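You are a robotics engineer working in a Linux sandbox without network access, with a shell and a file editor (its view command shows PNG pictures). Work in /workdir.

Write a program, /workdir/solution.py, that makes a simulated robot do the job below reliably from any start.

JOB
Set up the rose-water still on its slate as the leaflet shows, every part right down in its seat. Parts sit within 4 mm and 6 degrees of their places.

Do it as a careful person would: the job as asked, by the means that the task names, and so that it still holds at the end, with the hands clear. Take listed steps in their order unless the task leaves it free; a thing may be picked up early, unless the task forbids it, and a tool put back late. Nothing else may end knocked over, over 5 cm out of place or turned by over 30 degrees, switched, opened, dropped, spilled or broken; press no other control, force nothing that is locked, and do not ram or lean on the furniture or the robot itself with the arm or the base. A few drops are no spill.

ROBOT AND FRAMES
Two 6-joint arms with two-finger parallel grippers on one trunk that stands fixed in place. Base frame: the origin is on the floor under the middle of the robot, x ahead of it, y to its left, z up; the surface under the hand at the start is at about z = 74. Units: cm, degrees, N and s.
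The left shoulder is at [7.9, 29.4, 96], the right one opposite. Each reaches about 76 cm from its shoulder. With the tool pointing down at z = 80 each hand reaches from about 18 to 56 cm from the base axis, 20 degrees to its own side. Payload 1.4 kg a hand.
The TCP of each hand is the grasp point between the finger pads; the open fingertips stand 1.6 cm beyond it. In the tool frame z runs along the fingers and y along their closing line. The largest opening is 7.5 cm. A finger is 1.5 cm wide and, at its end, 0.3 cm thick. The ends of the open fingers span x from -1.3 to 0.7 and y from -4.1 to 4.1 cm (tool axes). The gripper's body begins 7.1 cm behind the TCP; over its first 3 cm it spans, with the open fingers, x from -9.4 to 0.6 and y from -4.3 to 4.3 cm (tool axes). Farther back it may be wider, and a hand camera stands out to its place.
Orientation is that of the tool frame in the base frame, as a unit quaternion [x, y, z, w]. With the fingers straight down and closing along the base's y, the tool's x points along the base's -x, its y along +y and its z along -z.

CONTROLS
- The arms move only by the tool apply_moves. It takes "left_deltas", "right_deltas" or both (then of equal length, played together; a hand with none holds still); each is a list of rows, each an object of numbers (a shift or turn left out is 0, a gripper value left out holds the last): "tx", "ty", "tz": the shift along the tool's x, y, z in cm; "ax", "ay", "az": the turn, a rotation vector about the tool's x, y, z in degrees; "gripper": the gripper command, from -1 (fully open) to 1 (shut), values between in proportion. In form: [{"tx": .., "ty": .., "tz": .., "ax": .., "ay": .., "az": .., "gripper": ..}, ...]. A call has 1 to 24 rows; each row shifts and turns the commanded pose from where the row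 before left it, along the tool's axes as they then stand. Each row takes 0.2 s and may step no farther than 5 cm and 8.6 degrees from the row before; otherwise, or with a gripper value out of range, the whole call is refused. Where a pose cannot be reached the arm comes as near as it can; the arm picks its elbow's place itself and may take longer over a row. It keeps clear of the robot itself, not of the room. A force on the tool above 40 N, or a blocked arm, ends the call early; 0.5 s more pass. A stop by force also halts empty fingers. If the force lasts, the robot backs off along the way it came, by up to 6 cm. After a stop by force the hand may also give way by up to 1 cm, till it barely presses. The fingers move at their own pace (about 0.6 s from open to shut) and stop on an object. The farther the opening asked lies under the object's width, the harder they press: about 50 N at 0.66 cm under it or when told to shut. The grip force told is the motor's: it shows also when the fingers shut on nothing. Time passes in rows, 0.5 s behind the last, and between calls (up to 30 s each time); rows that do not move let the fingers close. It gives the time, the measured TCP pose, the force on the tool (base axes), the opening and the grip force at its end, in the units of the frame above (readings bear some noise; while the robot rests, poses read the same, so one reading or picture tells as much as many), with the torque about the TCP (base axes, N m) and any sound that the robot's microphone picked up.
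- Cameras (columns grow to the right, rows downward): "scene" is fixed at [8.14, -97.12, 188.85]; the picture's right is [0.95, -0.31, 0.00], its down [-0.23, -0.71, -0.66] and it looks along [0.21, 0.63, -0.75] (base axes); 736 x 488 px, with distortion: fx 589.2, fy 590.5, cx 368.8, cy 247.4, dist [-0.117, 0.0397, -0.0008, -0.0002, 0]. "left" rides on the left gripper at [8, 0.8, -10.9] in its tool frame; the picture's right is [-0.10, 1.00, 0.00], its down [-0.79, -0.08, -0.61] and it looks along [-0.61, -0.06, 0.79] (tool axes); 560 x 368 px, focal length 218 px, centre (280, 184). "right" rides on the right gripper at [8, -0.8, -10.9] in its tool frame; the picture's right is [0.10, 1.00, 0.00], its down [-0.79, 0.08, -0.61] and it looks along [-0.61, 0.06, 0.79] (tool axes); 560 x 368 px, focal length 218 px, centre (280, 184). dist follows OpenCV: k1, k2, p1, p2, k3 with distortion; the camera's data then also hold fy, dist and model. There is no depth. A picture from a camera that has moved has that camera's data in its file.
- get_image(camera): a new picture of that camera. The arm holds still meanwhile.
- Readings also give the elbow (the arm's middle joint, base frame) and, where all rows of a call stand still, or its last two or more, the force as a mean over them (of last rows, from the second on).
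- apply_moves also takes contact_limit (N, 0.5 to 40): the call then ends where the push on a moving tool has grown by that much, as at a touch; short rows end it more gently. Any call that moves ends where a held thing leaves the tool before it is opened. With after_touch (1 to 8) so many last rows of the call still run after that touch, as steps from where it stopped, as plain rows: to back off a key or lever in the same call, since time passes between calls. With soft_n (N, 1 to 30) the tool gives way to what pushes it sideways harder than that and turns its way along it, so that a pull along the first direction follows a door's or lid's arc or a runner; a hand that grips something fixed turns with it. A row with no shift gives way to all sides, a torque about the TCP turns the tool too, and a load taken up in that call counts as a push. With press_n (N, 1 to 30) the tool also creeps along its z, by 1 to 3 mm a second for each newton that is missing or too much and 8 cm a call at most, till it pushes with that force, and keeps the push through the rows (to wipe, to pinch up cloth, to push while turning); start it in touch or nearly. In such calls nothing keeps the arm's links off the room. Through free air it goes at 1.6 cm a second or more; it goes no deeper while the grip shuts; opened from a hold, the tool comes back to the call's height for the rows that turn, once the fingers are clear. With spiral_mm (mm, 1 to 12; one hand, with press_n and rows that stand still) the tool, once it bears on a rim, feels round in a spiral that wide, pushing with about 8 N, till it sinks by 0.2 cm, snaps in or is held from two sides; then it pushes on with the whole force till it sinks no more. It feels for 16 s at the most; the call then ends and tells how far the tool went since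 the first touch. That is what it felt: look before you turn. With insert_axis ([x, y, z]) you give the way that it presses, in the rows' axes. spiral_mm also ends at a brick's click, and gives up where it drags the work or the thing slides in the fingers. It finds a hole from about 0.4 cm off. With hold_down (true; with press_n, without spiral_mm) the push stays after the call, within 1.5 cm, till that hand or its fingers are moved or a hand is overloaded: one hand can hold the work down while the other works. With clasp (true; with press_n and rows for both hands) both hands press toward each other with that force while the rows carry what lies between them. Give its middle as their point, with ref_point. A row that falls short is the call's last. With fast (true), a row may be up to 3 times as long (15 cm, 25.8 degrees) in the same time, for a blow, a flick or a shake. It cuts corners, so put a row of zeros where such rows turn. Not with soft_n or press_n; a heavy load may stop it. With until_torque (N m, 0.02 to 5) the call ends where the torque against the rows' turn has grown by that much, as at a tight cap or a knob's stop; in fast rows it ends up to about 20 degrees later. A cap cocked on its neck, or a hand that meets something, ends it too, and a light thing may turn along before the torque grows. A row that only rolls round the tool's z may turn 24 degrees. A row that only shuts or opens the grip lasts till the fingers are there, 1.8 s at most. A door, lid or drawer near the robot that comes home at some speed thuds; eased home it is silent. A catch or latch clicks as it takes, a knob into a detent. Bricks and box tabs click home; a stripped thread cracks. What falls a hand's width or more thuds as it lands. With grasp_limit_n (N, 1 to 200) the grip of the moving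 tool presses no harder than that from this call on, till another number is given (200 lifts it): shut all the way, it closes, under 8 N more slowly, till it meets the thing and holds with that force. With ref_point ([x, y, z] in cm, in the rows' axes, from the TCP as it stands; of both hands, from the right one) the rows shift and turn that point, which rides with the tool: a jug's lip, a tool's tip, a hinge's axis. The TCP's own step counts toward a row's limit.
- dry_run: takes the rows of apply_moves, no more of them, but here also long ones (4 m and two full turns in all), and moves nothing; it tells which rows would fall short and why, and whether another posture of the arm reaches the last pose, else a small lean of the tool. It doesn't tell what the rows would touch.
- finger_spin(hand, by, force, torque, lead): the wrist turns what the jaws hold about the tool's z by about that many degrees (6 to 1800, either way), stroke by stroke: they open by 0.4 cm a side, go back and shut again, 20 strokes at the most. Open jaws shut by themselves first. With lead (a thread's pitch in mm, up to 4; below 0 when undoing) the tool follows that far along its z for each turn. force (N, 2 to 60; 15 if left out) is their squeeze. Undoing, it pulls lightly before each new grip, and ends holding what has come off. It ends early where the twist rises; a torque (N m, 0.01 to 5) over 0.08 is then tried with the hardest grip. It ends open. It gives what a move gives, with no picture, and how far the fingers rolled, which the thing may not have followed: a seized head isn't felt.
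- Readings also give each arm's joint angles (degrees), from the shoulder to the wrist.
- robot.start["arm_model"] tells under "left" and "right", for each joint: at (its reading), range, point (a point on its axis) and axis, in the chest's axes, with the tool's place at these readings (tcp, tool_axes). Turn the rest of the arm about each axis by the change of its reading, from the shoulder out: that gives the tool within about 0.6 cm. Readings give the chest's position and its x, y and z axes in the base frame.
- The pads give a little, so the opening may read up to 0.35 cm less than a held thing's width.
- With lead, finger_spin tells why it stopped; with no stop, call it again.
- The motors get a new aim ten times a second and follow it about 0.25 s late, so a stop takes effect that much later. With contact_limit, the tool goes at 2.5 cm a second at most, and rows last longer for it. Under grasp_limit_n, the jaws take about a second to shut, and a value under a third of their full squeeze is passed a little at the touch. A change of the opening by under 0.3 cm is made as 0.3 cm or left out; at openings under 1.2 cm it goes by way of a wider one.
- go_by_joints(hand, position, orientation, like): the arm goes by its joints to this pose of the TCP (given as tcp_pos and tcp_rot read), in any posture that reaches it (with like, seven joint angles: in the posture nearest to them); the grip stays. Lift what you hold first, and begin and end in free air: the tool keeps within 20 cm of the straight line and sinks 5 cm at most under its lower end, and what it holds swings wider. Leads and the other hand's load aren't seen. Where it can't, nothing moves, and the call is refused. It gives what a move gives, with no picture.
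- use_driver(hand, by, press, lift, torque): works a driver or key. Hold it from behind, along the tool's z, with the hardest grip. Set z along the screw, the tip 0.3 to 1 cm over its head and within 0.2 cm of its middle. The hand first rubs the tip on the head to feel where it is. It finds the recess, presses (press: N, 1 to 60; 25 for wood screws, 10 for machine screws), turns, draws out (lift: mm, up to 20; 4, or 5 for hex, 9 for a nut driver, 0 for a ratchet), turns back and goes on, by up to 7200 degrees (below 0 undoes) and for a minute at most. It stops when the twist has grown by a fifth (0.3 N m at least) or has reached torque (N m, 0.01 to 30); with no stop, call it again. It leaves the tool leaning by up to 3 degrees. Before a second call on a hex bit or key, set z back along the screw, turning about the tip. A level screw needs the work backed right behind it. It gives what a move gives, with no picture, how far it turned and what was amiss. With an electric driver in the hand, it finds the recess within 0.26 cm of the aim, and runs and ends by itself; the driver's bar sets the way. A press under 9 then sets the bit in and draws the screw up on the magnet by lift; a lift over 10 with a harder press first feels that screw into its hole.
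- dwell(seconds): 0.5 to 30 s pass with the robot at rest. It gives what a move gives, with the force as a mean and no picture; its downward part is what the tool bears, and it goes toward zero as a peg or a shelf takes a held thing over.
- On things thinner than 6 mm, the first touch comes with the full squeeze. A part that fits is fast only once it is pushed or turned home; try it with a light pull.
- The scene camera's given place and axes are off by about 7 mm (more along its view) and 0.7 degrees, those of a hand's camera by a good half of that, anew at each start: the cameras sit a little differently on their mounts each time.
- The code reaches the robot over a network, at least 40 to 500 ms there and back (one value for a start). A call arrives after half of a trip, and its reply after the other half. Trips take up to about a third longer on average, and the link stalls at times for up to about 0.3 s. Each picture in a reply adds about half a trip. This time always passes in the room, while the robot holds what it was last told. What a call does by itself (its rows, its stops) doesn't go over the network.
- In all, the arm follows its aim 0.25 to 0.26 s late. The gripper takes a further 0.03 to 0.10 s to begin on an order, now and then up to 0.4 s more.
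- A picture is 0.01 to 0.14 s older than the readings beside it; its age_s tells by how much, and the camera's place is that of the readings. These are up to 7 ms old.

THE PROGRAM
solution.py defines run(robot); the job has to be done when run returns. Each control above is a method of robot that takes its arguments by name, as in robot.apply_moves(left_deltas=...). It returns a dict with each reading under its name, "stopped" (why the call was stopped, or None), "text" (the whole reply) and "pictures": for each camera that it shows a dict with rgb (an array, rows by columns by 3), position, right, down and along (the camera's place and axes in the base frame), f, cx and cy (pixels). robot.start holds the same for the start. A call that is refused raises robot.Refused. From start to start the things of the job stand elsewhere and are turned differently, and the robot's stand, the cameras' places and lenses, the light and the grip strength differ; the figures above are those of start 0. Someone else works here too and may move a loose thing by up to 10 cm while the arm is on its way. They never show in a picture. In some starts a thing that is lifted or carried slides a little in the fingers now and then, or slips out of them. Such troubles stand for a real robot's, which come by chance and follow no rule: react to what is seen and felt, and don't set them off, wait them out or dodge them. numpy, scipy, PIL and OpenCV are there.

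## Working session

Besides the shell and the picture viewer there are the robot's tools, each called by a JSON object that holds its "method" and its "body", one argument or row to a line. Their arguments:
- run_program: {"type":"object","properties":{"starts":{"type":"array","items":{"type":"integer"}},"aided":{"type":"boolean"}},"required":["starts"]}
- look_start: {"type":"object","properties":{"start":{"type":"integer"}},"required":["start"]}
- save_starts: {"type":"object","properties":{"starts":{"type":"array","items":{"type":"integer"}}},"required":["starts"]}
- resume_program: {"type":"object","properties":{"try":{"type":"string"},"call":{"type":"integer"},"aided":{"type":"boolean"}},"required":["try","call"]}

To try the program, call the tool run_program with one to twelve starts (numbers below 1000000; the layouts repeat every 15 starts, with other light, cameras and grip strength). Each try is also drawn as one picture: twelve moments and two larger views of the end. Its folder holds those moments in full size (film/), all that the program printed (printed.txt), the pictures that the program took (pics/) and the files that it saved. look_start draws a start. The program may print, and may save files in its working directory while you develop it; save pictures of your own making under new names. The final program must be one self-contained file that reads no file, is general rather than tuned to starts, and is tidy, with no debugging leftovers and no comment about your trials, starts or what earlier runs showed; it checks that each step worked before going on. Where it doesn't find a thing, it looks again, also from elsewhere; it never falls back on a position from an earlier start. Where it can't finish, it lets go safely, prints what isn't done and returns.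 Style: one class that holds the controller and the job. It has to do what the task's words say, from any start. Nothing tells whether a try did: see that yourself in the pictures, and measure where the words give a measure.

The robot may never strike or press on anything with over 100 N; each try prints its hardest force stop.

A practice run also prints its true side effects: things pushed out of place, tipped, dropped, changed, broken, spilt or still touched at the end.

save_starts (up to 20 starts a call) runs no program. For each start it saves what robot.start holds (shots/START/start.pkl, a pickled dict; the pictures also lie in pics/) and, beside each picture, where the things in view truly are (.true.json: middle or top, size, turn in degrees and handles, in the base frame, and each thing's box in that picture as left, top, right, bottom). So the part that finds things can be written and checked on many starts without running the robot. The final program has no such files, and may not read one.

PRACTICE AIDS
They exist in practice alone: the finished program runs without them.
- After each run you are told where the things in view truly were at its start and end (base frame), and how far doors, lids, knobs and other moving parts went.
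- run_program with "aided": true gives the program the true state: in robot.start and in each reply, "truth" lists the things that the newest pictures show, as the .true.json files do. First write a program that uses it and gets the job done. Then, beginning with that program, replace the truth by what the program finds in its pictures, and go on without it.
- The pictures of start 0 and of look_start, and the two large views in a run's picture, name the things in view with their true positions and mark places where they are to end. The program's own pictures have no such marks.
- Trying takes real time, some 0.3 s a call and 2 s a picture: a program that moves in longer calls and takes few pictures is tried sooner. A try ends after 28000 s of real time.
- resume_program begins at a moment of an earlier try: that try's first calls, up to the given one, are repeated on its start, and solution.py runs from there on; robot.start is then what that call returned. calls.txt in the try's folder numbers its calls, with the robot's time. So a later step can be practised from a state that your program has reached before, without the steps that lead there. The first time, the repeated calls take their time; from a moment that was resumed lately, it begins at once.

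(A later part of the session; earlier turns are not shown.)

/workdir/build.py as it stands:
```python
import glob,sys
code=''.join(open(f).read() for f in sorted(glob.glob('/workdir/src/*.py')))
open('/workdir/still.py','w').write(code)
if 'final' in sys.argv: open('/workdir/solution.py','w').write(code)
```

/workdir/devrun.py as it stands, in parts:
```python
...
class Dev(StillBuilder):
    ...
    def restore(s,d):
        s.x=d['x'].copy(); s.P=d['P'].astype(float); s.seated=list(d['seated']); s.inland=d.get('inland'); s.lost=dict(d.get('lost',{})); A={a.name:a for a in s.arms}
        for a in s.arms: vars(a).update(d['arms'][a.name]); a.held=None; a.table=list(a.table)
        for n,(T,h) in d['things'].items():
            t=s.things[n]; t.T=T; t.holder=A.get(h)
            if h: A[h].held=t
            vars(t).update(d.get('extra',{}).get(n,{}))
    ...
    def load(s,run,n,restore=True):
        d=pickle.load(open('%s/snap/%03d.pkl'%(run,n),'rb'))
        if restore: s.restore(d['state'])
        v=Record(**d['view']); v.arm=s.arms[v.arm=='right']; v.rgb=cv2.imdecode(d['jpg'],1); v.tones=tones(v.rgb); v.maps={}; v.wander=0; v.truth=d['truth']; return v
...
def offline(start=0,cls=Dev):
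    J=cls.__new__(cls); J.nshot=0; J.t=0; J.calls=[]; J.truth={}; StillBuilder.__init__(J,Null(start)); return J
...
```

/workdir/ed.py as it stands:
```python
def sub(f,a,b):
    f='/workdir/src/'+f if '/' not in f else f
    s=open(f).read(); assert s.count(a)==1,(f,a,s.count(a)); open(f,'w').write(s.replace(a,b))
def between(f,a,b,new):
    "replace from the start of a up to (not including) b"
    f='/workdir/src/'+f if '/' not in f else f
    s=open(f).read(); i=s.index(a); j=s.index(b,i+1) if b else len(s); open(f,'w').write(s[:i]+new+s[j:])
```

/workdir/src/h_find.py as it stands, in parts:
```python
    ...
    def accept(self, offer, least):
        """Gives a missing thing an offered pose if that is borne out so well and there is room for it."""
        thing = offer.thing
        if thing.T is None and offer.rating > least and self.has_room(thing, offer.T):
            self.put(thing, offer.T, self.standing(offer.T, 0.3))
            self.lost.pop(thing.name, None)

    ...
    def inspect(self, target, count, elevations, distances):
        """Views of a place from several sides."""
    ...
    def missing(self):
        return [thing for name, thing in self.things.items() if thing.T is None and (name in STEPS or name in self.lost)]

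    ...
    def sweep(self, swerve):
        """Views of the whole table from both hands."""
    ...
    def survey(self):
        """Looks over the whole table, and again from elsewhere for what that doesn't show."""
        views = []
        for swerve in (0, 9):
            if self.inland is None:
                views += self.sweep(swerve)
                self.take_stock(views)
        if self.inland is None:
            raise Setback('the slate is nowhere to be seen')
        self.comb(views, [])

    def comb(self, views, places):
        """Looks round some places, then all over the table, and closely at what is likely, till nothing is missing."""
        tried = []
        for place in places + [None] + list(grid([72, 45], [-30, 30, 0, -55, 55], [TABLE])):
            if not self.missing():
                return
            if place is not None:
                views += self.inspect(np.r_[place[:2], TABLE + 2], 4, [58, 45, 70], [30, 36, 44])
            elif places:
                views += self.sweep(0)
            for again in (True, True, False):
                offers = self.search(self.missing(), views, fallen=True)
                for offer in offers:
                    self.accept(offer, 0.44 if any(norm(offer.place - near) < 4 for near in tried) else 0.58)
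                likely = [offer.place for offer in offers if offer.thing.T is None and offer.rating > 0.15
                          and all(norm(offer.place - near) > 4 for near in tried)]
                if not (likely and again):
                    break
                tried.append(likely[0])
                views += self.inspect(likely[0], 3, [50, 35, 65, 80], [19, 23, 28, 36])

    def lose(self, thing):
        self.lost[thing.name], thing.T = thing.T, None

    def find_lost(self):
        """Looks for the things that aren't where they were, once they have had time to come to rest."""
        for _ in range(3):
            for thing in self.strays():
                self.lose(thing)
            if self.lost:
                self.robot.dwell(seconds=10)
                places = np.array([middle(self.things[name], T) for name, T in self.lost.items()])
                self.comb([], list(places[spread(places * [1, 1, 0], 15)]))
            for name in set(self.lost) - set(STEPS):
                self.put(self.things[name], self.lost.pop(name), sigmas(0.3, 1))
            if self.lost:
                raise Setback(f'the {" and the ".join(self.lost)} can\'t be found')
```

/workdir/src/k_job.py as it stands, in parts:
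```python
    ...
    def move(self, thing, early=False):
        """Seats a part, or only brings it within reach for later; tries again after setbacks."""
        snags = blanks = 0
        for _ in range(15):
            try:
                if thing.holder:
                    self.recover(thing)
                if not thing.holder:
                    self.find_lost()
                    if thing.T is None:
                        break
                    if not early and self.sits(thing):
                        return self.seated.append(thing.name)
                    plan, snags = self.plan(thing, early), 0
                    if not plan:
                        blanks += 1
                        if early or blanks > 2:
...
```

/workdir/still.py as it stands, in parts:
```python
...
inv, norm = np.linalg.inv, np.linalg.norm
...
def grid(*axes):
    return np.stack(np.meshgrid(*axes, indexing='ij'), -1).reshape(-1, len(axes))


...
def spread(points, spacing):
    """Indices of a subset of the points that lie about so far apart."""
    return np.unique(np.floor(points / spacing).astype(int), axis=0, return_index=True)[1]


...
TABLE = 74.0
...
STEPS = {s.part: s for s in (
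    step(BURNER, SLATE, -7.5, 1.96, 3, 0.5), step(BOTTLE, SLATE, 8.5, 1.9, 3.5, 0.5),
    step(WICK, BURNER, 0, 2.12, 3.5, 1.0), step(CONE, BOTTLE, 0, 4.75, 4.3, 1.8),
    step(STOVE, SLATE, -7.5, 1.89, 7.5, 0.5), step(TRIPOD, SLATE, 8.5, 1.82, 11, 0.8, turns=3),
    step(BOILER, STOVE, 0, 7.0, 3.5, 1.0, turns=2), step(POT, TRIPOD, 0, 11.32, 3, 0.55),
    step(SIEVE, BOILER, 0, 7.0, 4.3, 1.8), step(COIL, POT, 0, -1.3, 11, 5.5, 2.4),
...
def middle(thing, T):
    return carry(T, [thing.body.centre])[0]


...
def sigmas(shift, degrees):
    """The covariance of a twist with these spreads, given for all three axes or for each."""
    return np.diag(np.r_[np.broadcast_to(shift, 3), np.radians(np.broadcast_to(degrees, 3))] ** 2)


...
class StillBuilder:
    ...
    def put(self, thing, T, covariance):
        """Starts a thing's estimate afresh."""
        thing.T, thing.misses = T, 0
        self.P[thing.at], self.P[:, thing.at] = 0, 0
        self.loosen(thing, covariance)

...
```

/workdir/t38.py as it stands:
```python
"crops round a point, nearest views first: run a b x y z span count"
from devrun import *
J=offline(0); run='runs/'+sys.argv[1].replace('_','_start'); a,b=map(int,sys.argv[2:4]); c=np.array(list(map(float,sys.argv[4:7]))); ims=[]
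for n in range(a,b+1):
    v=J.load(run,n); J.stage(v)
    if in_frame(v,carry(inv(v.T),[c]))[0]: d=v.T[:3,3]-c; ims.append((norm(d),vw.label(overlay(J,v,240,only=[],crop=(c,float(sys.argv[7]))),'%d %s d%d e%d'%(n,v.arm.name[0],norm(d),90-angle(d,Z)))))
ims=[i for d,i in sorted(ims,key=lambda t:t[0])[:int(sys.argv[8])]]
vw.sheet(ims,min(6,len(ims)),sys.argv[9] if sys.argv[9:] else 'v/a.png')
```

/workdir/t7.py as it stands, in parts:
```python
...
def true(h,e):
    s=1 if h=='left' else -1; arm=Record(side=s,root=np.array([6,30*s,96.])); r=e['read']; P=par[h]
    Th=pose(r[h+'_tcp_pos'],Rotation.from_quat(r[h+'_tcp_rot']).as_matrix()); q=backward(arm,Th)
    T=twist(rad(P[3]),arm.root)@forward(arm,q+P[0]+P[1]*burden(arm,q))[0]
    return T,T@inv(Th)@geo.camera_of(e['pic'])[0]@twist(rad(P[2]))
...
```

```bash
cd /workdir && grep -n "DROP\|SEARCH\|LOSE\|SETBACK\|FOUND" runs/023_start30/log.txt | head -40; ls runs/023_start30/snap | wc -l; cat devrun.py dev.py | head -120
```

```text
12:DROP dial thermometer [ 52.88 -10.73  91.9 ]
13:SETBACK practice drop.
15:LOSE dial thermometer [ 52.61 -10.93  91.77] [65.8, -4.0, 78.7]
20:SEARCH ['ther'] ther[54.  -9.6 76.9] t51 0.64/0.48 ther[ 47.  -12.3  75.6] t89 0.21/0.17 ther[ 49.7 -12.2  75.6] t0 0.21/0.17 ther[ 31.3 -28.8  75. ] t50 0.18/0.12
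24:SEARCH ['ther'] ther[54.  -9.6 76.9] t51 0.69/0.51 ther[ 52.6 -11.1  75.9] t31 0.28/0.19 ther[ 31.7 -29.2  75. ] t50 0.17/0.11 ther[ 62.3 -13.4  75.8] t89 0.16/0.11
25:FOUND dial thermometer [53.97 -9.56 76.9 ] 51 0.51 true [52.7, -10.3, 76.8] 52
49:DROP spirit burner [35.23 17.62 77.11]
50:SETBACK practice drop.
52:LOSE spirit burner [35.39 17.53 77.22] [34.0, 17.0, 75.6]
57:SEARCH ['burn'] burn[35.6 17.5 75.8] t0 0.81/0.61 burn[55.8  8.3 75.5] t0 0.44/0.35 burn[55.8  8.2 77.7] t3 0.35/0.26 burn[34.6 15.3 79.6] t131 0.25/0.15
58:FOUND spirit burner [35.58 17.47 75.79] 0 0.61 true [34.5, 16.9, 75.6] 0
116:DROP wick holder [63.04 -3.68 82.46]
117:SETBACK practice drop.
119:LOSE wick holder [63.09 -3.56 82.78] [66.5, -20.4, 81.6]
123:SEARCH ['hold'] hold[58.8 -2.3 77. ] t44 0.42/0.23 hold[56.3  8.1 79.3] t28 0.35/0.26 hold[ 68.  -20.   77.9] t0 0.30/0.18 hold[46.2 22.4 75.2] t65 0.25/0.22
127:SEARCH ['hold'] hold[58.5 -2.2 76.9] t128 0.58/0.42 hold[ 67.9 -20.   77.9] t0 0.34/0.22 hold[ 67.5 -39.   77.8] t0 0.28/0.16 hold[62.9 -3.6 75.6] t34 0.25/0.16
130:SEARCH ['hold'] hold[58.5 -2.2 76.9] t128 0.58/0.42 hold[ 68.1 -19.8  77.9] t0 0.30/0.18 hold[ 67.7 -39.2  77.8] t0 0.28/0.16 hold[46.2 22.5 75.2] t65 0.24/0.20
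145:SEARCH ['hold'] hold[58.5 -2.2 76.9] t128 0.54/0.42 hold[ 56.2 -35.4  75.5] t0 0.32/0.27 hold[ 67.9 -20.   77.9] t0 0.32/0.20 hold[ 45.8 -32.4  75.5] t0 0.30/0.26
149:SEARCH ['hold'] hold[58.5 -2.3 76.9] t128 0.54/0.42 hold[ 68.1 -19.8  77.8] t0 0.35/0.23 hold[ 69.1 -39.5  77.8] t0 0.33/0.21 hold[ 56.3 -35.4  75.3] t65 0.30/0.24
153:SEARCH ['hold'] hold[58.5 -2.2 76.9] t128 0.54/0.42 hold[ 68.1 -19.7  77.8] t0 0.36/0.24 hold[63.4 -3.3 75.2] t39 0.32/0.23 hold[ 69.2 -39.7  77.8] t0 0.31/0.19
155:SEARCH ['hold'] hold[58.5 -2.2 76.9] t128 0.54/0.42 hold[ 68.1 -19.8  77.9] t0 0.36/0.24 hold[ 69.2 -39.5  77.8] t0 0.31/0.19 hold[ 56.3 -35.5  75.1] t65 0.30/0.24
159:SEARCH ['hold'] hold[58.5 -2.3 76.9] t128 0.54/0.42 hold[ 68.1 -19.7  77.8] t0 0.37/0.25 hold[ 69.2 -39.5  77.8] t0 0.29/0.17 hold[ 56.3 -35.5  75.2] t65 0.29/0.23
163:SEARCH ['hold'] hold[58.6 -2.2 77.4] t15 0.37/0.24 hold[ 68.1 -19.7  77.8] t0 0.36/0.24 hold[ 55.7 -36.3  75.3] t126 0.30/0.24 hold[ 69.3 -39.8  77.8] t0 0.29/0.17
166:SEARCH ['hold'] hold[58.5 -2.3 76.9] t128 0.55/0.42 hold[ 68.1 -19.7  77.8] t0 0.37/0.25 hold[ 69.2 -39.7  77.8] t0 0.31/0.19 hold[ 56.6 -35.6  75. ] t65 0.27/0.21
168:SEARCH ['hold'] hold[58.8 -2.2 77.2] t60 0.36/0.23 hold[ 68.1 -19.6  77.8] t0 0.36/0.24 hold[ 69.2 -39.7  77.8] t0 0.29/0.17 hold[ 56.4 -35.6  75. ] t65 0.29/0.23
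170:SEARCH ['hold'] hold[58.5 -2.3 76.9] t128 0.56/0.42 hold[ 68.1 -19.7  77.8] t0 0.36/0.24 hold[ 56.5 -35.6  75. ] t65 0.30/0.24 hold[ 66.8 -38.4  77.8] t0 0.28/0.16
172:SEARCH ['hold'] hold[58.7 -2.2 77.3] t16 0.37/0.23 hold[ 68.1 -19.8  77.9] t0 0.36/0.24 hold[ 67.6 -38.8  77.8] t0 0.29/0.17 hold[46.9 24.5 75.3] t90 0.27/0.23
176:SEARCH ['hold'] hold[58.6 -2.2 77.4] t15 0.38/0.25 hold[ 68.1 -19.7  77.8] t0 0.36/0.24 hold[ 69.2 -39.6  77.8] t0 0.28/0.16 hold[ 56.5 -35.6  75. ] t65 0.27/0.21
180:SEARCH ['hold'] hold[58.6 -2.2 77.4] t15 0.39/0.25 hold[ 68.1 -19.7  77.8] t0 0.36/0.24 hold[ 69.2 -39.5  77.8] t0 0.29/0.17 hold[ 56.6 -35.7  75. ] t65 0.28/0.21
185:SEARCH ['hold'] hold[58.5 -2.3 76.9] t128 0.56/0.42 hold[ 68.1 -19.7  77.8] t0 0.36/0.24 hold[ 69.2 -39.5  77.8] t0 0.29/0.17 hold[ 56.6 -35.7  75. ] t65 0.27/0.21
189:SEARCH ['hold'] hold[58.5 -2.3 76.9] t128 0.56/0.42 hold[ 68.  -19.8  77.9] t0 0.36/0.24 hold[ 67.6 -38.8  77.8] t0 0.28/0.16 hold[ 56.6 -35.6  74.9] t65 0.26/0.20
194:SEARCH ['hold'] hold[58.7 -2.2 76.9] t8 0.39/0.25 hold[ 68.  -19.8  77.9] t0 0.36/0.24 hold[ 67.5 -38.8  77.8] t0 0.29/0.17 hold[ 56.5 -35.6  75. ] t65 0.28/0.22
198:SEARCH ['hold'] hold[58.4 -2.3 76.9] t128 0.54/0.41 hold[ 68.1 -19.8  77.8] t0 0.36/0.24 hold[ 69.2 -39.7  77.8] t0 0.30/0.18 hold[ 70.4 -18.1  75.1] t65 0.29/0.21
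199:SETBACK the wick holder can't be found.
203:SEARCH ['hold'] hold[58.8 -2.2 76.9] t12 0.40/0.24 hold[55.9  8.  79.5] t18 0.34/0.25 hold[ 67.8 -20.   77.9] t0 0.29/0.17 hold[46.1 22.4 75.2] t65 0.24/0.21
207:SEARCH ['hold'] hold[58.6 -2.2 76.9] t7 0.44/0.26 hold[ 67.7 -20.1  78. ] t0 0.33/0.21 hold[45.7 22.6 75.1] t65 0.30/0.27 hold[63.  21.6 75.2] t89 0.26/0.22
211:SEARCH ['hold'] hold[58.5 -2.2 76.9] t128 0.59/0.42 hold[ 68.  -19.9  77.9] t0 0.29/0.17 hold[ 67.7 -39.4  77.8] t0 0.28/0.16 hold[45.7 22.8 75. ] t89 0.27/0.23
226:SEARCH ['hold'] hold[58.5 -2.2 76.9] t128 0.55/0.42 hold[ 56.5 -35.   75.1] t90 0.32/0.27 hold[ 66.8 -20.   77.9] t0 0.31/0.19 hold[ 45.8 -32.4  75.5] t0 0.30/0.25
230:SEARCH ['hold'] hold[58.5 -2.2 76.9] t128 0.55/0.42 hold[ 67.6 -39.1  77.9] t0 0.36/0.24 hold[ 68.2 -19.7  77.8] t0 0.31/0.19 hold[ 55.7 -35.2  75.2] t65 0.31/0.25
234:SEARCH ['hold'] hold[58.5 -2.2 76.9] t128 0.55/0.42 hold[ 69.2 -39.6  77.8] t0 0.32/0.20 hold[ 68.2 -19.7  77.8] t0 0.31/0.19 hold[ 56.4 -35.4  75.2] t65 0.31/0.25
891
"dev wrapper: logs looks and calls"
from dev import *
import os
class Dev(StillBuilder):
    def __init__(s,robot):
        s.nshot=0; s.t=0; s.calls=[]; s.truth={}; super().__init__(robot); os.makedirs('snap',exist_ok=True)
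    def read(s,reply):
        s.t=reply.get('time_s',0); s.last=reply; return super().read(reply)
    def state(s):
        return dict(x=s.x.copy(),P=s.P.copy(),seated=list(s.seated),lost=dict(s.lost),inland=None if s.inland is None else s.inland.astype(np.float16),things={n:(t.T,t.holder and t.holder.name) for n,t in s.things.items()},extra={n:{k:v for k,v in vars(t).items() if k in('gap','misses')} for n,t in s.things.items()},
          arms={a.name:{k:v for k,v in vars(a).items() if k!='held'} for a in s.arms})
    def restore(s,d):
        s.x=d['x'].copy(); s.P=d['P'].astype(float); s.seated=list(d['seated']); s.inland=d.get('inland'); s.lost=dict(d.get('lost',{})); A={a.name:a for a in s.arms}
        for a in s.arms: vars(a).update(d['arms'][a.name]); a.held=None; a.table=list(a.table)
        for n,(T,h) in d['things'].items():
            t=s.things[n]; t.T=T; t.holder=A.get(h)
            if h: A[h].held=t
            vars(t).update(d.get('extra',{}).get(n,{}))
    def shoot(s,arm):
        g=s.robot.get_image; box=[]
        class Spy:
            def get_image(_,**k): box.append(g(**k)); return box[0]
        r=s.robot; s.robot=Spy()
        try: v=super().shoot(arm)
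        finally: s.robot=r
        for o in box[0].get('truth',[]): s.truth[o['name']]=o
        s.nshot+=1; v.n=s.nshot
        d={k:x for k,x in vars(v).items() if k not in('arm','tones','maps','rgb')}; d['arm']=arm.name
        pickle.dump(dict(view=d,state=s.state(),truth=box[0].get('truth'),t=s.t,jpg=cv2.imencode('.png',v.rgb)[1]),open('snap/%03d.pkl'%v.n,'wb'))
        return v
    def load(s,run,n,restore=True):
        d=pickle.load(open('%s/snap/%03d.pkl'%(run,n),'rb'))
        if restore: s.restore(d['state'])
        v=Record(**d['view']); v.arm=s.arms[v.arm=='right']; v.rgb=cv2.imdecode(d['jpg'],1); v.tones=tones(v.rgb); v.maps={}; v.wander=0; v.truth=d['truth']; return v
class Null:
    def __init__(s,start=0): s.start=pickle.load(open(f'/workdir/shots/{start}/start.pkl','rb'))
def offline(start=0,cls=Dev):
    J=cls.__new__(cls); J.nshot=0; J.t=0; J.calls=[]; J.truth={}; StillBuilder.__init__(J,Null(start)); return J
def save(J,tag): pickle.dump(J.state(),open('snap/%s.pkl'%tag,'wb'))
"dev helpers: replay, truth, overlays"
from still import *
import pickle,json,vw,time,sys,glob
np.set_printoptions(precision=2,suppress=True,linewidth=200)
def truth_pose(o,body=None):
    return pose([*o['centre'][:2],o['foot_top_z'][0]],turn(Z,o['yaw']))
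def truths(s):
    T={}
    for c in ('scene','left','right'):
        for o in json.load(open(f'/workdir/shots/{s%15}/pics/000_{c}.true.json'))['things']: T[o['name']]=o
    return T
def overlay(J,view,scale=2,only=None,crop=None,gamma=.8):
    im=((view.rgb[...,::-1]/255.)**gamma*255).astype(np.uint8); o=np.zeros(2)
    shown=J.show_edges(view,J.stage(view))
    if crop is not None:
        c,span=crop; c=carry(inv(view.T),[c])[0]; u=project(view,c); h=span*view.f/c[2]/2; scale=scale/(2*h); o=u-h
        im=cv2.warpAffine(im,np.array([[scale,0,-o[0]*scale],[0,scale,-o[1]*scale]]),(int(round(2*h*scale)),)*2,flags=cv2.INTER_CUBIC)
    else:
        im=cv2.warpAffine(im,np.array([[scale,0,0],[0,scale,0]],float),(int(560*scale),int(368*scale)),flags=cv2.INTER_CUBIC)
    for it in shown:
        if only is not None and it.key not in only: continue
        for u in (project(view,carry(it.T,it.edges[:,:3]))-o)*scale:
            if abs(u).max()<4000: cv2.circle(im,(int(u[0]*16),int(u[1]*16)),13,(255,255,0),-1,cv2.LINE_AA,4)
    return np.ascontiguousarray(im[::-1,::-1])
def short(k): return k.split()[-1][:4] if isinstance(k,str) and 'rest' not in k else k[:4] if isinstance(k,str) else k[0][0]+'+-'[k[1]<0]
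def sup(view): return ' '.join('%s %.2f/%d'%(short(k),s.share,s.length) for k,s in view.support.items())
```

```bash
cd /workdir && sed -n 112,135p runs/023_start30/log.txt | cut -c1-200; python3 - <<'E'
import pickle
last=None
for n in range(40,200):
    d=pickle.load(open('runs/023_start30/snap/%03d.pkl'%n,'rb'))
    for o in d['truth'] or []:
        if o['name']=='wick holder' and (o['centre'],o['tilt'])!=last: last=(o['centre'],o['tilt']); print(n,d['t'],last)
E
python3 t38.py 023_30 60 130 58.5 -2.2 76.9 12 6 v/a.png; python3 t38.py 023_30 60 130 38.5 56 75 14 6 v/b.png
```

```text
  glide err [ 0.07 -0.04 -0.2 ] 0.2 
 look 68 r 0.58/43  true c[66.5, -20.4, 81.6] foot 80.2 tilt 0
 width 1.99 gap 2.2
INSERT wick holder
DROP wick holder [63.04 -3.68 82.46]
SETBACK practice drop.
RECOVER width 0.0
LOSE wick holder [63.09 -3.56 82.78] [66.5, -20.4, 81.6]
 look 69 r  
 look 70 r  
 look 71 l  
SEARCH ['hold'] hold[58.8 -2.3 77. ] t44 0.42/0.23 hold[56.3  8.1 79.3] t28 0.35/0.26 hold[ 68.  -20.   77.9] t0 0.30/0.18 hold[46.2 22.4 75.2] t65 0.25/0.22
 look 72 r  
 look 73 r  
 look 74 l  
SEARCH ['hold'] hold[58.5 -2.2 76.9] t128 0.58/0.42 hold[ 67.9 -20.   77.9] t0 0.34/0.22 hold[ 67.5 -39.   77.8] t0 0.28/0.16 hold[62.9 -3.6 75.6] t34 0.25/0.16
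 look 75 r  
 look 76 r  
SEARCH ['hold'] hold[58.5 -2.2 76.9] t128 0.58/0.42 hold[ 68.1 -19.8  77.9] t0 0.30/0.18 hold[ 67.7 -39.2  77.8] t0 0.28/0.16 hold[46.2 22.5 75.2] t65 0.24/0.20
 look 77 l  
 look 78 l  
 look 79 l  
 look 80 l  
 look 81 l  
40 342.9 ([66.5, -20.5, 77.9], 0)
68 450.9 ([66.5, -20.4, 81.6], 0)
69 473.1 ([57.3, -3.0, 76.9], 129)
```

```bash
cd /workdir && python3 - <<'E'
import pickle
last=None
for n in range(40,890):
    d=pickle.load(open('runs/023_start30/snap/%03d.pkl'%n,'rb'))
    for o in d['truth'] or []:
        if o['name']=='wick holder' and (o['centre'],o['tilt'])!=last: last=(o['centre'],o['tilt']); print(n,d['t'],last)
E
grep -n "DROP\|FOUND\|LOSE\|GIVEUP" runs/023_start30/log.txt; ls runs/023_start30
```

```text
40 342.9 ([66.5, -20.5, 77.9], 0)
68 450.9 ([66.5, -20.4, 81.6], 0)
69 473.1 ([57.3, -3.0, 76.9], 129)
888 11628.3 ([57.3, -2.8, 80.1], 128)
889 11639.1 ([36.4, 55.1, 79.0], 66)
12:DROP dial thermometer [ 52.88 -10.73  91.9 ]
15:LOSE dial thermometer [ 52.61 -10.93  91.77] [65.8, -4.0, 78.7]
25:FOUND dial thermometer [53.97 -9.56 76.9 ] 51 0.51 true [52.7, -10.3, 76.8] 52
49:DROP spirit burner [35.23 17.62 77.11]
52:LOSE spirit burner [35.39 17.53 77.22] [34.0, 17.0, 75.6]
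58:FOUND spirit burner [35.58 17.47 75.79] 0 0.61 true [34.5, 16.9, 75.6] 0
116:DROP wick holder [63.04 -3.68 82.46]
119:LOSE wick holder [63.09 -3.56 82.78] [66.5, -20.4, 81.6]
1208:FOUND wick holder [58.43 -2.26 76.95] 128 0.45 true [57.3, -3.0, 76.9] 129
1226:GIVEUP Traceback (most recent call last):
calls.txt
film
film.png
log.txt
pics
printed.txt
snap
solution.py
```

View /workdir/v/a.png

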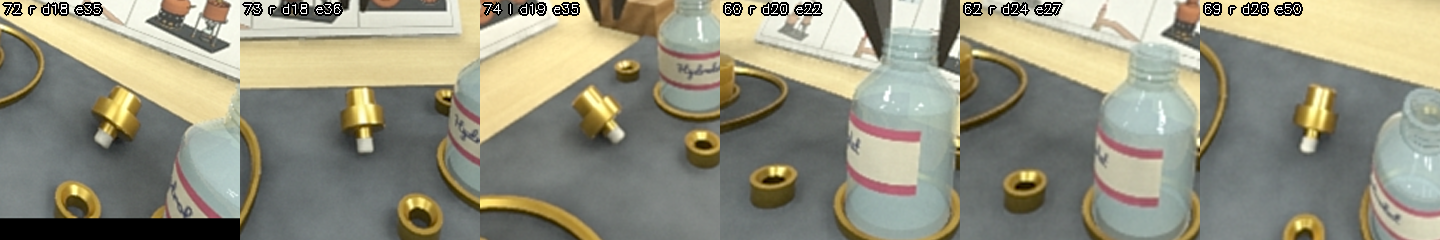

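```bash
cd /workdir
python3 - <<'E'
from ed import *
sub('h_find.py',"""                for offer in offers:
                    self.accept(offer, 0.44 if any(norm(offer.place - near) < 4 for near in tried) else 0.58)
""","""                for offer in offers:
                    inspected = any(norm(offer.place - near) < 4 for near in tried)
                    self.accept(offer, max(0.42 - 0.01 * len(tried), 0.33) if inspected else 0.58)
""")
between('h_find.py','    def find_lost(self):',None,'''    def find_lost(self, wanted):
        """Looks for the things that aren't where they were, once all has come to rest, and for a missing wanted one."""
        for attempt in range(4):
            strays = self.strays()
            if not strays and (wanted is None or wanted.T is not None or attempt > 1):
                return
            for thing in strays:
                self.lose(thing)
            self.robot.dwell(seconds=10)
            places = np.array([middle(self.things[name], T) for name, T in self.lost.items()]).reshape(-1, 3)
            self.comb([], list(places[spread(places * [1, 1, 0], 15)]) + [None])
            for name in set(self.lost) - set(STEPS):
                self.put(self.things[name], self.lost.pop(name), sigmas(0.3, 1))

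''')
sub('h_find.py',"""        \"\"\"Looks round some places, then all over the table, and closely at what is likely, till nothing is missing.\"\"\"
        tried = []
        for place in places + [None] + list(grid([72, 45], [-30, 30, 0, -55, 55], [TABLE])):
            if not self.missing():
                return
            if place is not None:
                views += self.inspect(np.r_[place[:2], TABLE + 2], 4, [58, 45, 70], [30, 36, 44])
            elif places:
                views += self.sweep(0)
""","""        \"\"\"Looks round some places, then all over the table, and closely at what is likely, till nothing is missing.

        The place None stands for a sweep of the whole table, unless there are views and no other places.
        \"\"\"
        tried = []
        for place in places + list(grid([72, 45], [-30, 30, 0, -55, 55], [TABLE])):
            if not self.missing():
                return
            if place is not None:
                views += self.inspect(np.r_[place[:2], TABLE + 2], 4, [58, 45, 70], [30, 36, 44])
            elif len(places) > 1 or not views:
                views += self.sweep(0)
""")
sub('h_find.py',"self.comb(views, [])","self.comb(views, [None])")
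sub('k_job.py',"self.find_lost()","self.find_lost(None if early else thing)")
E
python3 build.py; python3 -c "
import numpy as np, still
print(still.spread(np.zeros((0,3)),15))"; sed -n '/INSERT vapour\|PICK vapour/,$p' runs/023_start33/log.txt | grep -v "glide err" | cut -c1-170 | head -120
```

```text
[]
PICK vapour pipe left cost 0.5 pitch 39 staged 0 t=1425
 look 249 l 0.72/150  true c[36.8, 12.9, 79.7] foot 74.6 tilt 0
 look 250 l 0.68/167  true c[36.8, 12.9, 79.7] foot 74.6 tilt 0
 look 251 l 0.64/167  true c[36.8, 12.9, 79.7] foot 74.6 tilt 0
 look 252 l 0.63/156  true c[36.4, 13.2, 83.4] foot 78.2 tilt 5 step:0.23/103
 width 1.12 gap 1.14
INSERT vapour pipe
DROP vapour pipe [50.14 11.02 99.44]
SETBACK practice drop.
RECOVER width 0.0
LOSE vapour pipe [50.31 10.99 99.67] [36.4, 13.2, 83.4]
 look 253 l  
 look 254 l   step:0.25/36
 look 255 r  
 look 256 r   colu:0.32/42
SEARCH ['pipe'] pipe[42.9 -0.6 74.8] t92 0.68/0.62 pipe[ 45.4 -17.2  74.8] t90 0.36/0.27 pipe[39.2 -0.7 74.8] t90 0.35/0.26 pipe[33.9 11.7 79.6] t0 0.29/0.17
FOUND vapour pipe [42.88 -0.55 74.82] 92 0.62 true [43.9, -0.4, 74.9] 95
PICK vapour pipe right cost 3.1 pitch 48 staged 1 t=1487
 look 257 r 0.71/119  true c[43.9, -0.4, 74.9] foot 73.1 tilt 95
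 look 258 r 0.73/101  true c[43.9, -0.4, 74.9] foot 73.1 tilt 95
 look 259 r 0.64/94  true c[43.9, -0.4, 74.9] foot 73.1 tilt 95
 look 260 r 0.70/82  true c[43.4, -0.8, 78.6] foot 77.0 tilt 95
 width 1.1 gap 1.14
SET_DOWN vapour pipe [ 45.05 -41.47  73.47] [-0.6   0.69  0.4 ]
 look 261 r 0.78/77  true c[43.2, -38.5, 79.9] foot 76.5 tilt 69
 look 262* r 0.52/135  true c[43.1, -38.1, 74.9] foot 73.1 tilt 95
PICK vapour pipe right cost 1.8 pitch 32 staged 1 t=1546
 look 263** r 0.70/167  true c[43.1, -38.1, 74.9] foot 73.1 tilt 95
 look 264 r 0.69/133  true c[43.1, -38.1, 74.9] foot 73.1 tilt 95
 look 265 r 0.74/97  true c[43.1, -38.1, 74.9] foot 73.1 tilt 95
 look 266 r 0.73/99  true c[43.1, -38.1, 74.9] foot 73.1 tilt 95
 look 267 r 0.69/89  true c[42.3, -37.9, 78.2] foot 76.7 tilt 94
 width 1.1 gap 1.14
SET_DOWN vapour pipe [ 47.05 -45.47  73.47] [-0.6   0.69  0.4 ]
 look 268 r 0.78/87  true c[45.2, -42.1, 79.4] foot 75.7 tilt 68
 look 269* r 0.55/152  true c[45.2, -41.9, 74.9] foot 73.1 tilt 95
PICK vapour pipe right cost 7.2 pitch 6 staged 1 t=1601
 look 270 r 0.55/172  true c[45.2, -41.9, 74.9] foot 73.1 tilt 95
 look 271* r 0.55/157  true c[45.2, -41.9, 74.9] foot 73.1 tilt 95
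 look 272 r 0.56/133  true c[45.2, -41.9, 74.9] foot 73.1 tilt 95
 look 273* r 0.53/137  true c[45.2, -41.9, 74.9] foot 73.1 tilt 95
 look 274 r 0.59/121  true c[44.8, -41.8, 78.5] foot 77.2 tilt 93
 width 1.1 gap 1.14
SET_DOWN vapour pipe [ 43.97 -44.65  74.8 ] [-0.39  0.92  0.  ]
 look 275 r 0.60/120  true c[43.2, -40.2, 79.3] foot 76.2 tilt 103
 look 276 r 0.67/175  true c[43.4, -40.1, 74.9] foot 73.1 tilt 95
PICK vapour pipe right cost 26.1 pitch 48 staged 1 t=1655
 look 277 r 0.69/149  true c[43.4, -40.1, 74.9] foot 73.1 tilt 95
 look 278 r 0.69/138  true c[43.4, -40.1, 74.9] foot 73.1 tilt 95
 look 279 r 0.65/126  true c[43.4, -40.1, 74.8] foot 73.3 tilt 94
 look 280 r 0.68/119  true c[43.4, -40.0, 78.6] foot 76.9 tilt 95
 width 1.21 gap 1.3
SET_DOWN vapour pipe [ 48.37 -46.53  74.8 ] [-0.87  0.5   0.  ]
 look 281 r 0.67/126  true c[45.5, -43.5, 78.9] foot 77.6 tilt 92
 look 282 r 0.69/125  true c[45.5, -43.8, 74.9] foot 73.1 tilt 95
PICK vapour pipe right cost 8.1 pitch 48 staged 1 t=1707
 look 283 r 0.70/124  true c[45.5, -43.8, 74.9] foot 73.1 tilt 95
 look 284 r 0.67/133  true c[45.5, -43.8, 74.9] foot 73.1 tilt 95
 look 285 r 0.66/127  true c[45.5, -43.8, 74.9] foot 73.1 tilt 95
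 look 286 r 0.68/125  true c[45.1, -43.6, 78.3] foot 76.8 tilt 94
 width 1.2 gap 1.3
SET_DOWN vapour pipe [ 50.37 -48.53  74.8 ] [-0.87  0.5   0.  ]
 look 287 r 0.65/125  true c[47.4, -45.4, 78.9] foot 77.8 tilt 91
 look 288 r 0.68/115  true c[47.2, -45.7, 74.9] foot 73.1 tilt 95
PICK vapour pipe right cost 7.3 pitch 47 staged 1 t=1752
 look 289 r 0.69/122  true c[47.2, -45.7, 74.9] foot 73.1 tilt 95
 look 290 r 0.67/136  true c[47.2, -45.7, 74.9] foot 73.1 tilt 95
 look 291 r 0.64/127  true c[47.3, -45.7, 74.8] foot 73.3 tilt 94
 look 292 r 0.64/131  true c[47.4, -45.7, 74.8] foot 73.3 tilt 94
 look 293 r 0.67/124  true c[46.9, -45.8, 78.1] foot 76.6 tilt 94
 width 1.21 gap 1.3
SET_DOWN vapour pipe [ 50.37 -48.53  74.8 ] [-0.87  0.5   0.  ]
 look 294 r 0.63/124  true c[47.3, -45.5, 78.7] foot 77.6 tilt 90
 look 295 r 0.67/123  true c[47.3, -45.6, 74.9] foot 73.1 tilt 95
PICK vapour pipe right cost 7.0 pitch 47 staged 1 t=1801
 look 296 r 0.70/124  true c[47.3, -45.6, 74.9] foot 73.1 tilt 95
 look 297 r 0.67/134  true c[47.3, -45.6, 74.9] foot 73.1 tilt 95
 look 298 r 0.65/126  true c[47.3, -45.6, 74.9] foot 73.1 tilt 95
 look 299 r 0.68/127  true c[47.1, -45.5, 78.3] foot 76.7 tilt 95
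 width 1.21 gap 1.3
SET_DOWN vapour pipe [ 50.37 -48.53  74.8 ] [-0.87  0.5   0.  ]
 look 300 r 0.66/126  true c[47.3, -45.5, 78.8] foot 77.7 tilt 91
 look 301 r 0.67/116  true c[47.3, -45.7, 74.9] foot 73.1 tilt 95
PICK vapour pipe right cost 7.5 pitch 47 staged 1 t=1849
 look 302 r 0.69/125  true c[47.3, -45.7, 74.9] foot 73.1 tilt 95
 look 303 r 0.66/131  true c[47.3, -45.7, 74.9] foot 73.1 tilt 95
 look 304 r 0.64/128  true c[47.4, -45.7, 74.8] foot 73.3 tilt 95
 look 305 r 0.68/126  true c[47.1, -45.5, 78.2] foot 76.5 tilt 94
 width 1.21 gap 1.3
SET_DOWN vapour pipe [ 50.37 -48.53  74.8 ] [-0.87  0.5   0.  ]
 look 306 r 0.65/127  true c[47.1, -45.5, 78.9] foot 77.8 tilt 91
 look 307 r 0.69/126  true c[47.4, -45.6, 74.9] foot 73.1 tilt 95
PICK vapour pipe right cost 32.6 pitch 48 staged 1 t=1898
 look 308 r 0.71/124  true c[47.4, -45.6, 74.9] foot 73.1 tilt 95
 look 309 r 0.66/134  true c[47.4, -45.6, 74.9] foot 73.1 tilt 95
 look 310 r 0.65/128  true c[47.4, -45.6, 74.9] foot 73.2 tilt 95
 look 311 r 0.67/126  true c[47.2, -45.5, 78.3] foot 76.7 tilt 94
 width 1.21 gap 1.3
SET_DOWN vapour pipe [ 50.37 -48.53  74.8 ] [-0.87  0.5   0.  ]
 look 312 r 0.66/126  true c[47.4, -45.7, 78.9] foot 77.8 tilt 91
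 look 313 r 0.69/124  true c[47.4, -45.8, 74.9] foot 73.1 tilt 95
PICK vapour pipe right cost 24.7 pitch 48 staged 1 t=1946
 look 314 r 0.68/122  true c[47.4, -45.8, 74.9] foot 73.1 tilt 95
 look 315 r 0.68/136  true c[47.4, -45.8, 74.9] foot 73.1 tilt 95
 look 316 r 0.63/130  true c[47.4, -45.8, 74.8] foot 73.2 tilt 95
 look 317 r 0.63/132  true c[47.5, -45.8, 74.8] foot 73.2 tilt 95
 look 318 r 0.66/124  true c[47.1, -45.8, 78.2] foot 76.6 tilt 94
 width 1.2 gap 1.3
SET_DOWN vapour pipe [ 50.37 -48.53  74.8 ] [-0.87  0.5   0.  ]
 look 319 r 0.63/122  true c[47.3, -45.6, 78.9] foot 77.8 tilt 90
 look 320 r 0.68/122  true c[47.3, -45.6, 74.9] foot 73.1 tilt 95
PICK vapour pipe right cost 25.2 pitch 0 staged 1 t=1997
 look 321 r 0.69/172  true c[47.3, -45.6, 74.9] foot 73.1 tilt 95
 look 322 r 0.66/175  true c[47.3, -45.6, 74.9] foot 73.1 tilt 95
 look 323 r 0.63/157  true c[47.3, -45.6, 74.9] foot 73.1 tilt 95
SETBACK the fingers missed the vapour pipe.
LOSE vapour pipe [ 50.36 -48.34  75.02] [47.3, -45.6, 74.9]
 look 324 r  
 look 325 r  
 look 326 r  
```

```bash
cd /workdir && ls /tmp/l8.pkl runs | tr '\n' ' '; python3 - <<'E'
import json,glob
for s in (8,):
    for c in ('scene','right'):
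        for o in json.load(open(f'shots/{s}/pics/000_{c}.true.json'))['things']:
            if c=='scene' or 'cone' in o['name']: print(s,c,o['name'],o['centre'],o.get('yaw'),o.get('tilt'),o.get('size'))
E
cat lay.py; ls shots
```

```text
/tmp/l8.pkl  runs: 002_start3 003_start0 004_start0 005_start0 006_start0 007_start0 008_start2 008_start5 009_start11 009_start13 009_start19 009_start27 009_start3 009_start8 010_start0 011_start0 011_start21 012_start21 013_start0 014_start0 015_start0 016_start0 017_start0 017_start1 017_start2 017_start3 018_start2 019_start2 020_start18 020_start19 020_start20 020_start21 020_start22 020_start23 021_start24 021_start25 021_start26 021_start27 021_start28 021_start29 022_start20 022_start22 022_start23 023_start30 023_start31 023_start33 023_start34 8 scene spirit burner [40.0, 17.7, 75.6] -115.0 0 [5.4, 5.4, 3.2]
8 scene wick holder [73.6, -22.6, 77.9] -101.0 0 [2.2, 2.2, 2.9]
8 scene black stove ring [69.1, 25.7, 78.0] -68.0 0 [11.0, 11.0, 8.0]
8 scene copper boiler [52.5, 43.4, 78.4] -86.0 0 [16.6, 12.1, 8.8]
8 scene petal sieve [53.8, 22.3, 75.4] 174.0 0 [5.2, 5.2, 2.8]
8 scene petal column [39.9, 42.3, 76.9] -164.0 0 [6.1, 6.1, 5.8]
8 scene copper helmet [40.2, 27.3, 77.4] -82.0 0 [7.2, 7.2, 6.8]
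8 scene receiving bottle [39.3, -19.1, 77.3] 116.0 0 [3.8, 3.8, 6.6]
8 scene steel drip cone [76.1, -39.6, 75.3] 71.0 62 [4.0, 4.0, 3.8]
8 scene black tripod [46.0, -44.9, 79.9] 84.0 0 [10.4, 10.4, 11.8]
8 scene cooler pot [44.1, -30.1, 77.8] -76.0 0 [8.4, 8.4, 7.6]
8 scene cooling coil [59.0, -48.0, 79.9] -100.0 0 [7.4, 7.4, 11.8]
8 scene vapour pipe [40.0, 0.5, 79.7] -86.0 0 [17.9, 1.9, 10.1]
8 scene dial thermometer [48.5, -10.5, 75.5] 76.0 0 [3.5, 3.5, 3.1]
8 scene stepped rest [40.0, 0.5, 77.4] -86.0 0 [20.4, 4.8, 6.8]
8 scene slate base [59.8, 0.0, 75.3] -90.0 0 [30.0, 15.0, 2.6]
8 right steel drip cone [76.1, -39.6, 75.3] 71.0 62 [4.0, 4.0, 3.8]
"offline builder with the things of a layout at their true places"
from devrun import *
def layout(s):
    J=offline(s); R={int(r.split('start')[1])%15:r for r in glob.glob('/workdir/runs/*') if os.path.exists(r+'/found.pkl')}
    if s in R:
        J.restore(pickle.load(open(R[s]+'/found.pkl','rb'))); J.x[:60]=0; return J
    TT=truths(s)
    if SLATE not in TT: return None
    for n,o in TT.items(): J.put(J.things[n],truth_pose(o),sigmas(.05,.1))
    S=J.things[SLATE].T; J.put(J.things[LEAFLET],pose([S[0,3]+18,S[1,3],74],turn(Z,-93)),sigmas(.05,.1))
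    if DRILLED not in TT and WICK in TT: J.put(J.things[DRILLED],truth_pose(TT[WICK])@pose([9.75,0,-2.4]),sigmas(.05,.1))
    J.inland=np.minimum(np.minimum(CELLS[:,0]-S[0,3]+26.5,68-abs(CELLS[:,1]-S[1,3])),20).clip(0)
    return J
0
1
10
11
12
13
14
2
3
4
5
6
7
8
9
```

{"method": "save_starts", "body": {
  "starts": [23,38,53,68,83,98]
}}

```text
shots/23: start.pkl, pics/000_scene.true.json, pics/000_right.true.json, pics/000_left.true.json
shots/38: start.pkl, pics/000_scene.true.json, pics/000_right.true.json, pics/000_left.true.json
shots/53: start.pkl, pics/000_scene.true.json, pics/000_right.true.json, pics/000_left.true.json
shots/68: start.pkl, pics/000_scene.true.json, pics/000_right.true.json, pics/000_left.true.json
shots/83: start.pkl, pics/000_scene.true.json, pics/000_right.true.json, pics/000_left.true.json
shots/98: start.pkl, pics/000_scene.true.json, pics/000_right.true.json, pics/000_left.true.json
```

```bash
cd /workdir && python3 - <<'E'
import json,glob
for s in (8,23,38,53,68,83,98):
    T={}
    for c in ('scene','right','left'):
        for o in json.load(open(f'shots/{s}/pics/000_{c}.true.json'))['things']: T[o['name']]=o
    print(s,*[(n[:9],T[n]['centre'],T[n]['yaw'],T[n]['tilt']) for n in ('steel drip cone','wick holder','slate base','drilled rest') if n in T])
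import cv2,numpy as np
ims=[]
for s in (8,38,53,68):
    im=cv2.imread(f'shots/{s}/pics/000_scene.png'); o=[o for o in json.load(open(f'shots/{s}/pics/000_scene.true.json'))['things'] if 'cone' in o['name']]
    if not o: continue
    b=o[0]['box']; cx,cy=int((b[0]+b[2])/2),int((b[1]+b[3])/2)
    ims.append(cv2.resize(np.pad(im,((80,80),(80,80),(0,0)))[cy+10:cy+150,cx:cx+140],(420,420),interpolation=cv2.INTER_CUBIC))
cv2.imwrite('v/a.png',np.hstack(ims))
E
```

```text
8 ('steel dri', [76.1, -39.6, 75.3], 71.0, 62) ('wick hold', [73.6, -22.6, 77.9], -101.0, 0) ('slate bas', [59.8, 0.0, 75.3], -90.0, 0)
23 ('steel dri', [76.1, -39.6, 75.3], 71.0, 62) ('wick hold', [73.6, -22.6, 77.9], -101.0, 0) ('slate bas', [59.8, 0.0, 75.3], -90.0, 0)
38 ('steel dri', [76.1, -39.6, 75.3], 71.0, 62) ('wick hold', [73.6, -22.6, 77.9], -101.0, 0) ('slate bas', [59.8, 0.0, 75.3], -90.0, 0)
53 ('steel dri', [76.1, -39.6, 75.3], 71.0, 62) ('wick hold', [73.6, -22.6, 77.9], -101.0, 0)
68 ('steel dri', [76.1, -39.6, 75.3], 71.0, 62) ('wick hold', [73.6, -22.6, 77.9], -101.0, 0)
83 ('steel dri', [76.1, -39.6, 75.3], 71.0, 62) ('wick hold', [73.6, -22.6, 77.9], -101.0, 0)
98 ('steel dri', [76.1, -39.6, 75.3], 71.0, 62) ('wick hold', [73.6, -22.6, 77.9], -101.0, 0) ('slate bas', [59.8, 0.0, 75.3], -90.0, 0)
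```

View /workdir/v/a.png

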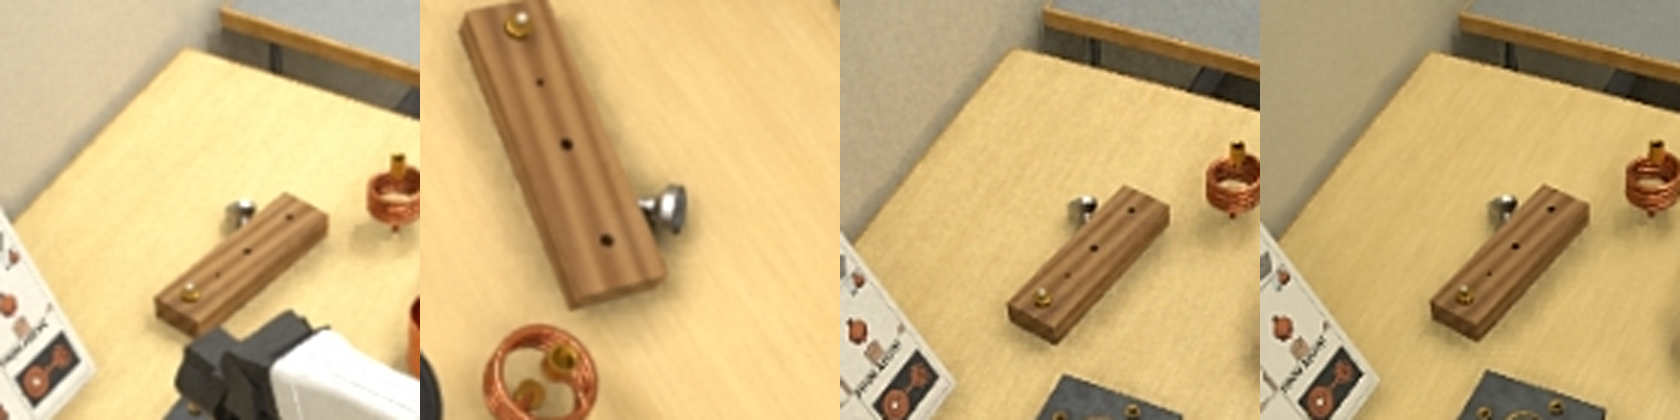

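```bash
cd /workdir && cat > t39.py <<'E'
"free search for a pinch on the L8 cone"
from lay import *
J=offline(8); J.restore(pickle.load(open('/tmp/l8.pkl','rb')))
th=J.things[CONE]; arm=J.arms[1]
print(th.T, middle(th,th.T), J.things[DRILLED].T[:3,3], np.degrees(np.arctan2(*J.things[DRILLED].T[1::-1,0])), J.x[30:48])
print({n:t.T[:3,3].round(1) for n,t in J.things.items() if t.T is not None})
E
python3 t39.py; grep -n "SEARCH\|SURVEY" runs/022_start23/log.txt | cut -c1-200 | head
```

```text
[[  0.3    0.77   0.57  75.82]
 [ -0.35   0.64  -0.68 -38.03]
 [ -0.89   0.     0.46  74.34]
 [  0.     0.     0.     1.  ]] [ 76.9  -39.32  75.21] [ 72.39 -31.82  74.06] 79.48442021556637 [ 0.01  0.01 -0.   -0.05  0.02  0.01  0.    0.    0.    0.    0.    0.   -0.68  0.05  0.25 -0.   -0.01  0.01]
{'slate base': array([60.2,  0.4, 74. ]), 'leaflet': array([80.6, 11.8, 74.3]), 'black stove ring': array([69.4, 26.2, 74. ]), 'black tripod': array([ 46.6, -44.7,  74.1]), 'copper boiler': array([52.5, 43.7, 73.9]), 'cooler pot': array([ 44.6, -29.8,  74.2]), 'drilled rest': array([ 72.4, -31.8,  74.1]), 'stepped rest': array([40.4,  0.8, 74.1]), 'vapour pipe': array([40.4,  0.9, 74.8]), 'copper helmet': array([40.5, 27.7, 74.1]), 'petal column': array([40. , 42.7, 74.1]), 'cooling coil': array([ 59.7, -47.8,  74.2]), 'spirit burner': array([40.3, 18. , 74.2]), 'petal sieve': array([54. , 22.7, 74.1]), 'receiving bottle': array([ 39.9, -18.8,  74.1]), 'dial thermometer': array([ 48.9, -10.2,  74.1]), 'steel drip cone': array([ 75.8, -38. ,  74.3]), 'wick holder': array([ 74.2, -22.2,  76.4])}
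1:SEARCH ['cone', 'hold'] hold[ 74.3 -22.2  77.9] t0 0.40/0.35 hold[ 73.6 -22.   78.6] t55 0.68/0.26 hold[ 73.4 -22.1  78.7] t50 0.68/0.25 hold[ 73.  -22.1  79.2] t28 0.58/0.26
5:SEARCH ['cone', 'hold'] hold[ 74.3 -22.2  77.9] t10 0.75/0.43 hold[ 74.2 -22.2  77.8] t0 0.40/0.51 hold[ 74.  -22.3  78.2] t56 0.76/0.31 hold[ 73.8 -22.1  78.3] t66 0.72/0.25
10:SEARCH ['cone'] cone[78.8 -3.1 76.7] t154 0.37/0.21 cone[54.  12.4 75.2] t62 0.25/0.22 cone[53.1 12.9 76.5] t129 0.35/0.16 cone[78.  -2.6 75.3] t62 0.25/0.18
12:SEARCH ['cone'] cone[54.6  0.2 75.3] t130 0.34/0.31 cone[79.7 -3.7 76.7] t142 0.36/0.23 cone[54.  12.4 75.3] t62 0.25/0.22 cone[81.3 28.  75.3] t62 0.24/0.19
16:SEARCH ['cone'] cone[81.8 -3.3 76.2] t179 0.28/0.35 cone[79.1 -1.6 75. ] t18 0.43/0.18 cone[80.2  5.7 75.1] t62 0.29/0.21 cone[79.2 -3.  76.6] t131 0.35/0.19
17:SEARCH ['cone'] cone[79.5 -0.4 75. ] t62 0.27/0.21 cone[80.3  5.7 75. ] t62 0.29/0.20 cone[ 53.6 -12.8  75.6] t131 0.40/0.16 cone[78.  -2.1 75.7] t74 0.37/0.16
20:SEARCH ['cone'] cone[81.8 -3.3 76.2] t179 0.29/0.36 cone[80.   5.3 75.2] t62 0.30/0.20 cone[79.3 -3.5 76.4] t126 0.37/0.17 cone[78.  -0.9 75.4] t62 0.28/0.18
22:SEARCH ['cone'] cone[81.8 -3.3 76.2] t179 0.28/0.35 cone[79.8 -3.3 76.7] t144 0.37/0.26 cone[80.1  6.9 75.3] t62 0.30/0.20 cone[58.7  7.1 76.1] t118 0.37/0.15
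25:SEARCH ['cone'] cone[80.   5.5 75.2] t62 0.29/0.22 cone[78.2 -0.6 75.3] t62 0.28/0.19 cone[53.2 12.9 76.4] t127 0.42/0.14 cone[79.5 -2.  75.3] t62 0.32/0.16
27:SEARCH ['cone'] cone[81.2 -1.3 77.5] t42 0.37/0.28 cone[80.2  5.  75.2] t62 0.29/0.18 cone[78.2 -0.6 75.3] t62 0.28/0.18 cone[ 53.4 -13.1  75.9] t131 0.37/0.14
```

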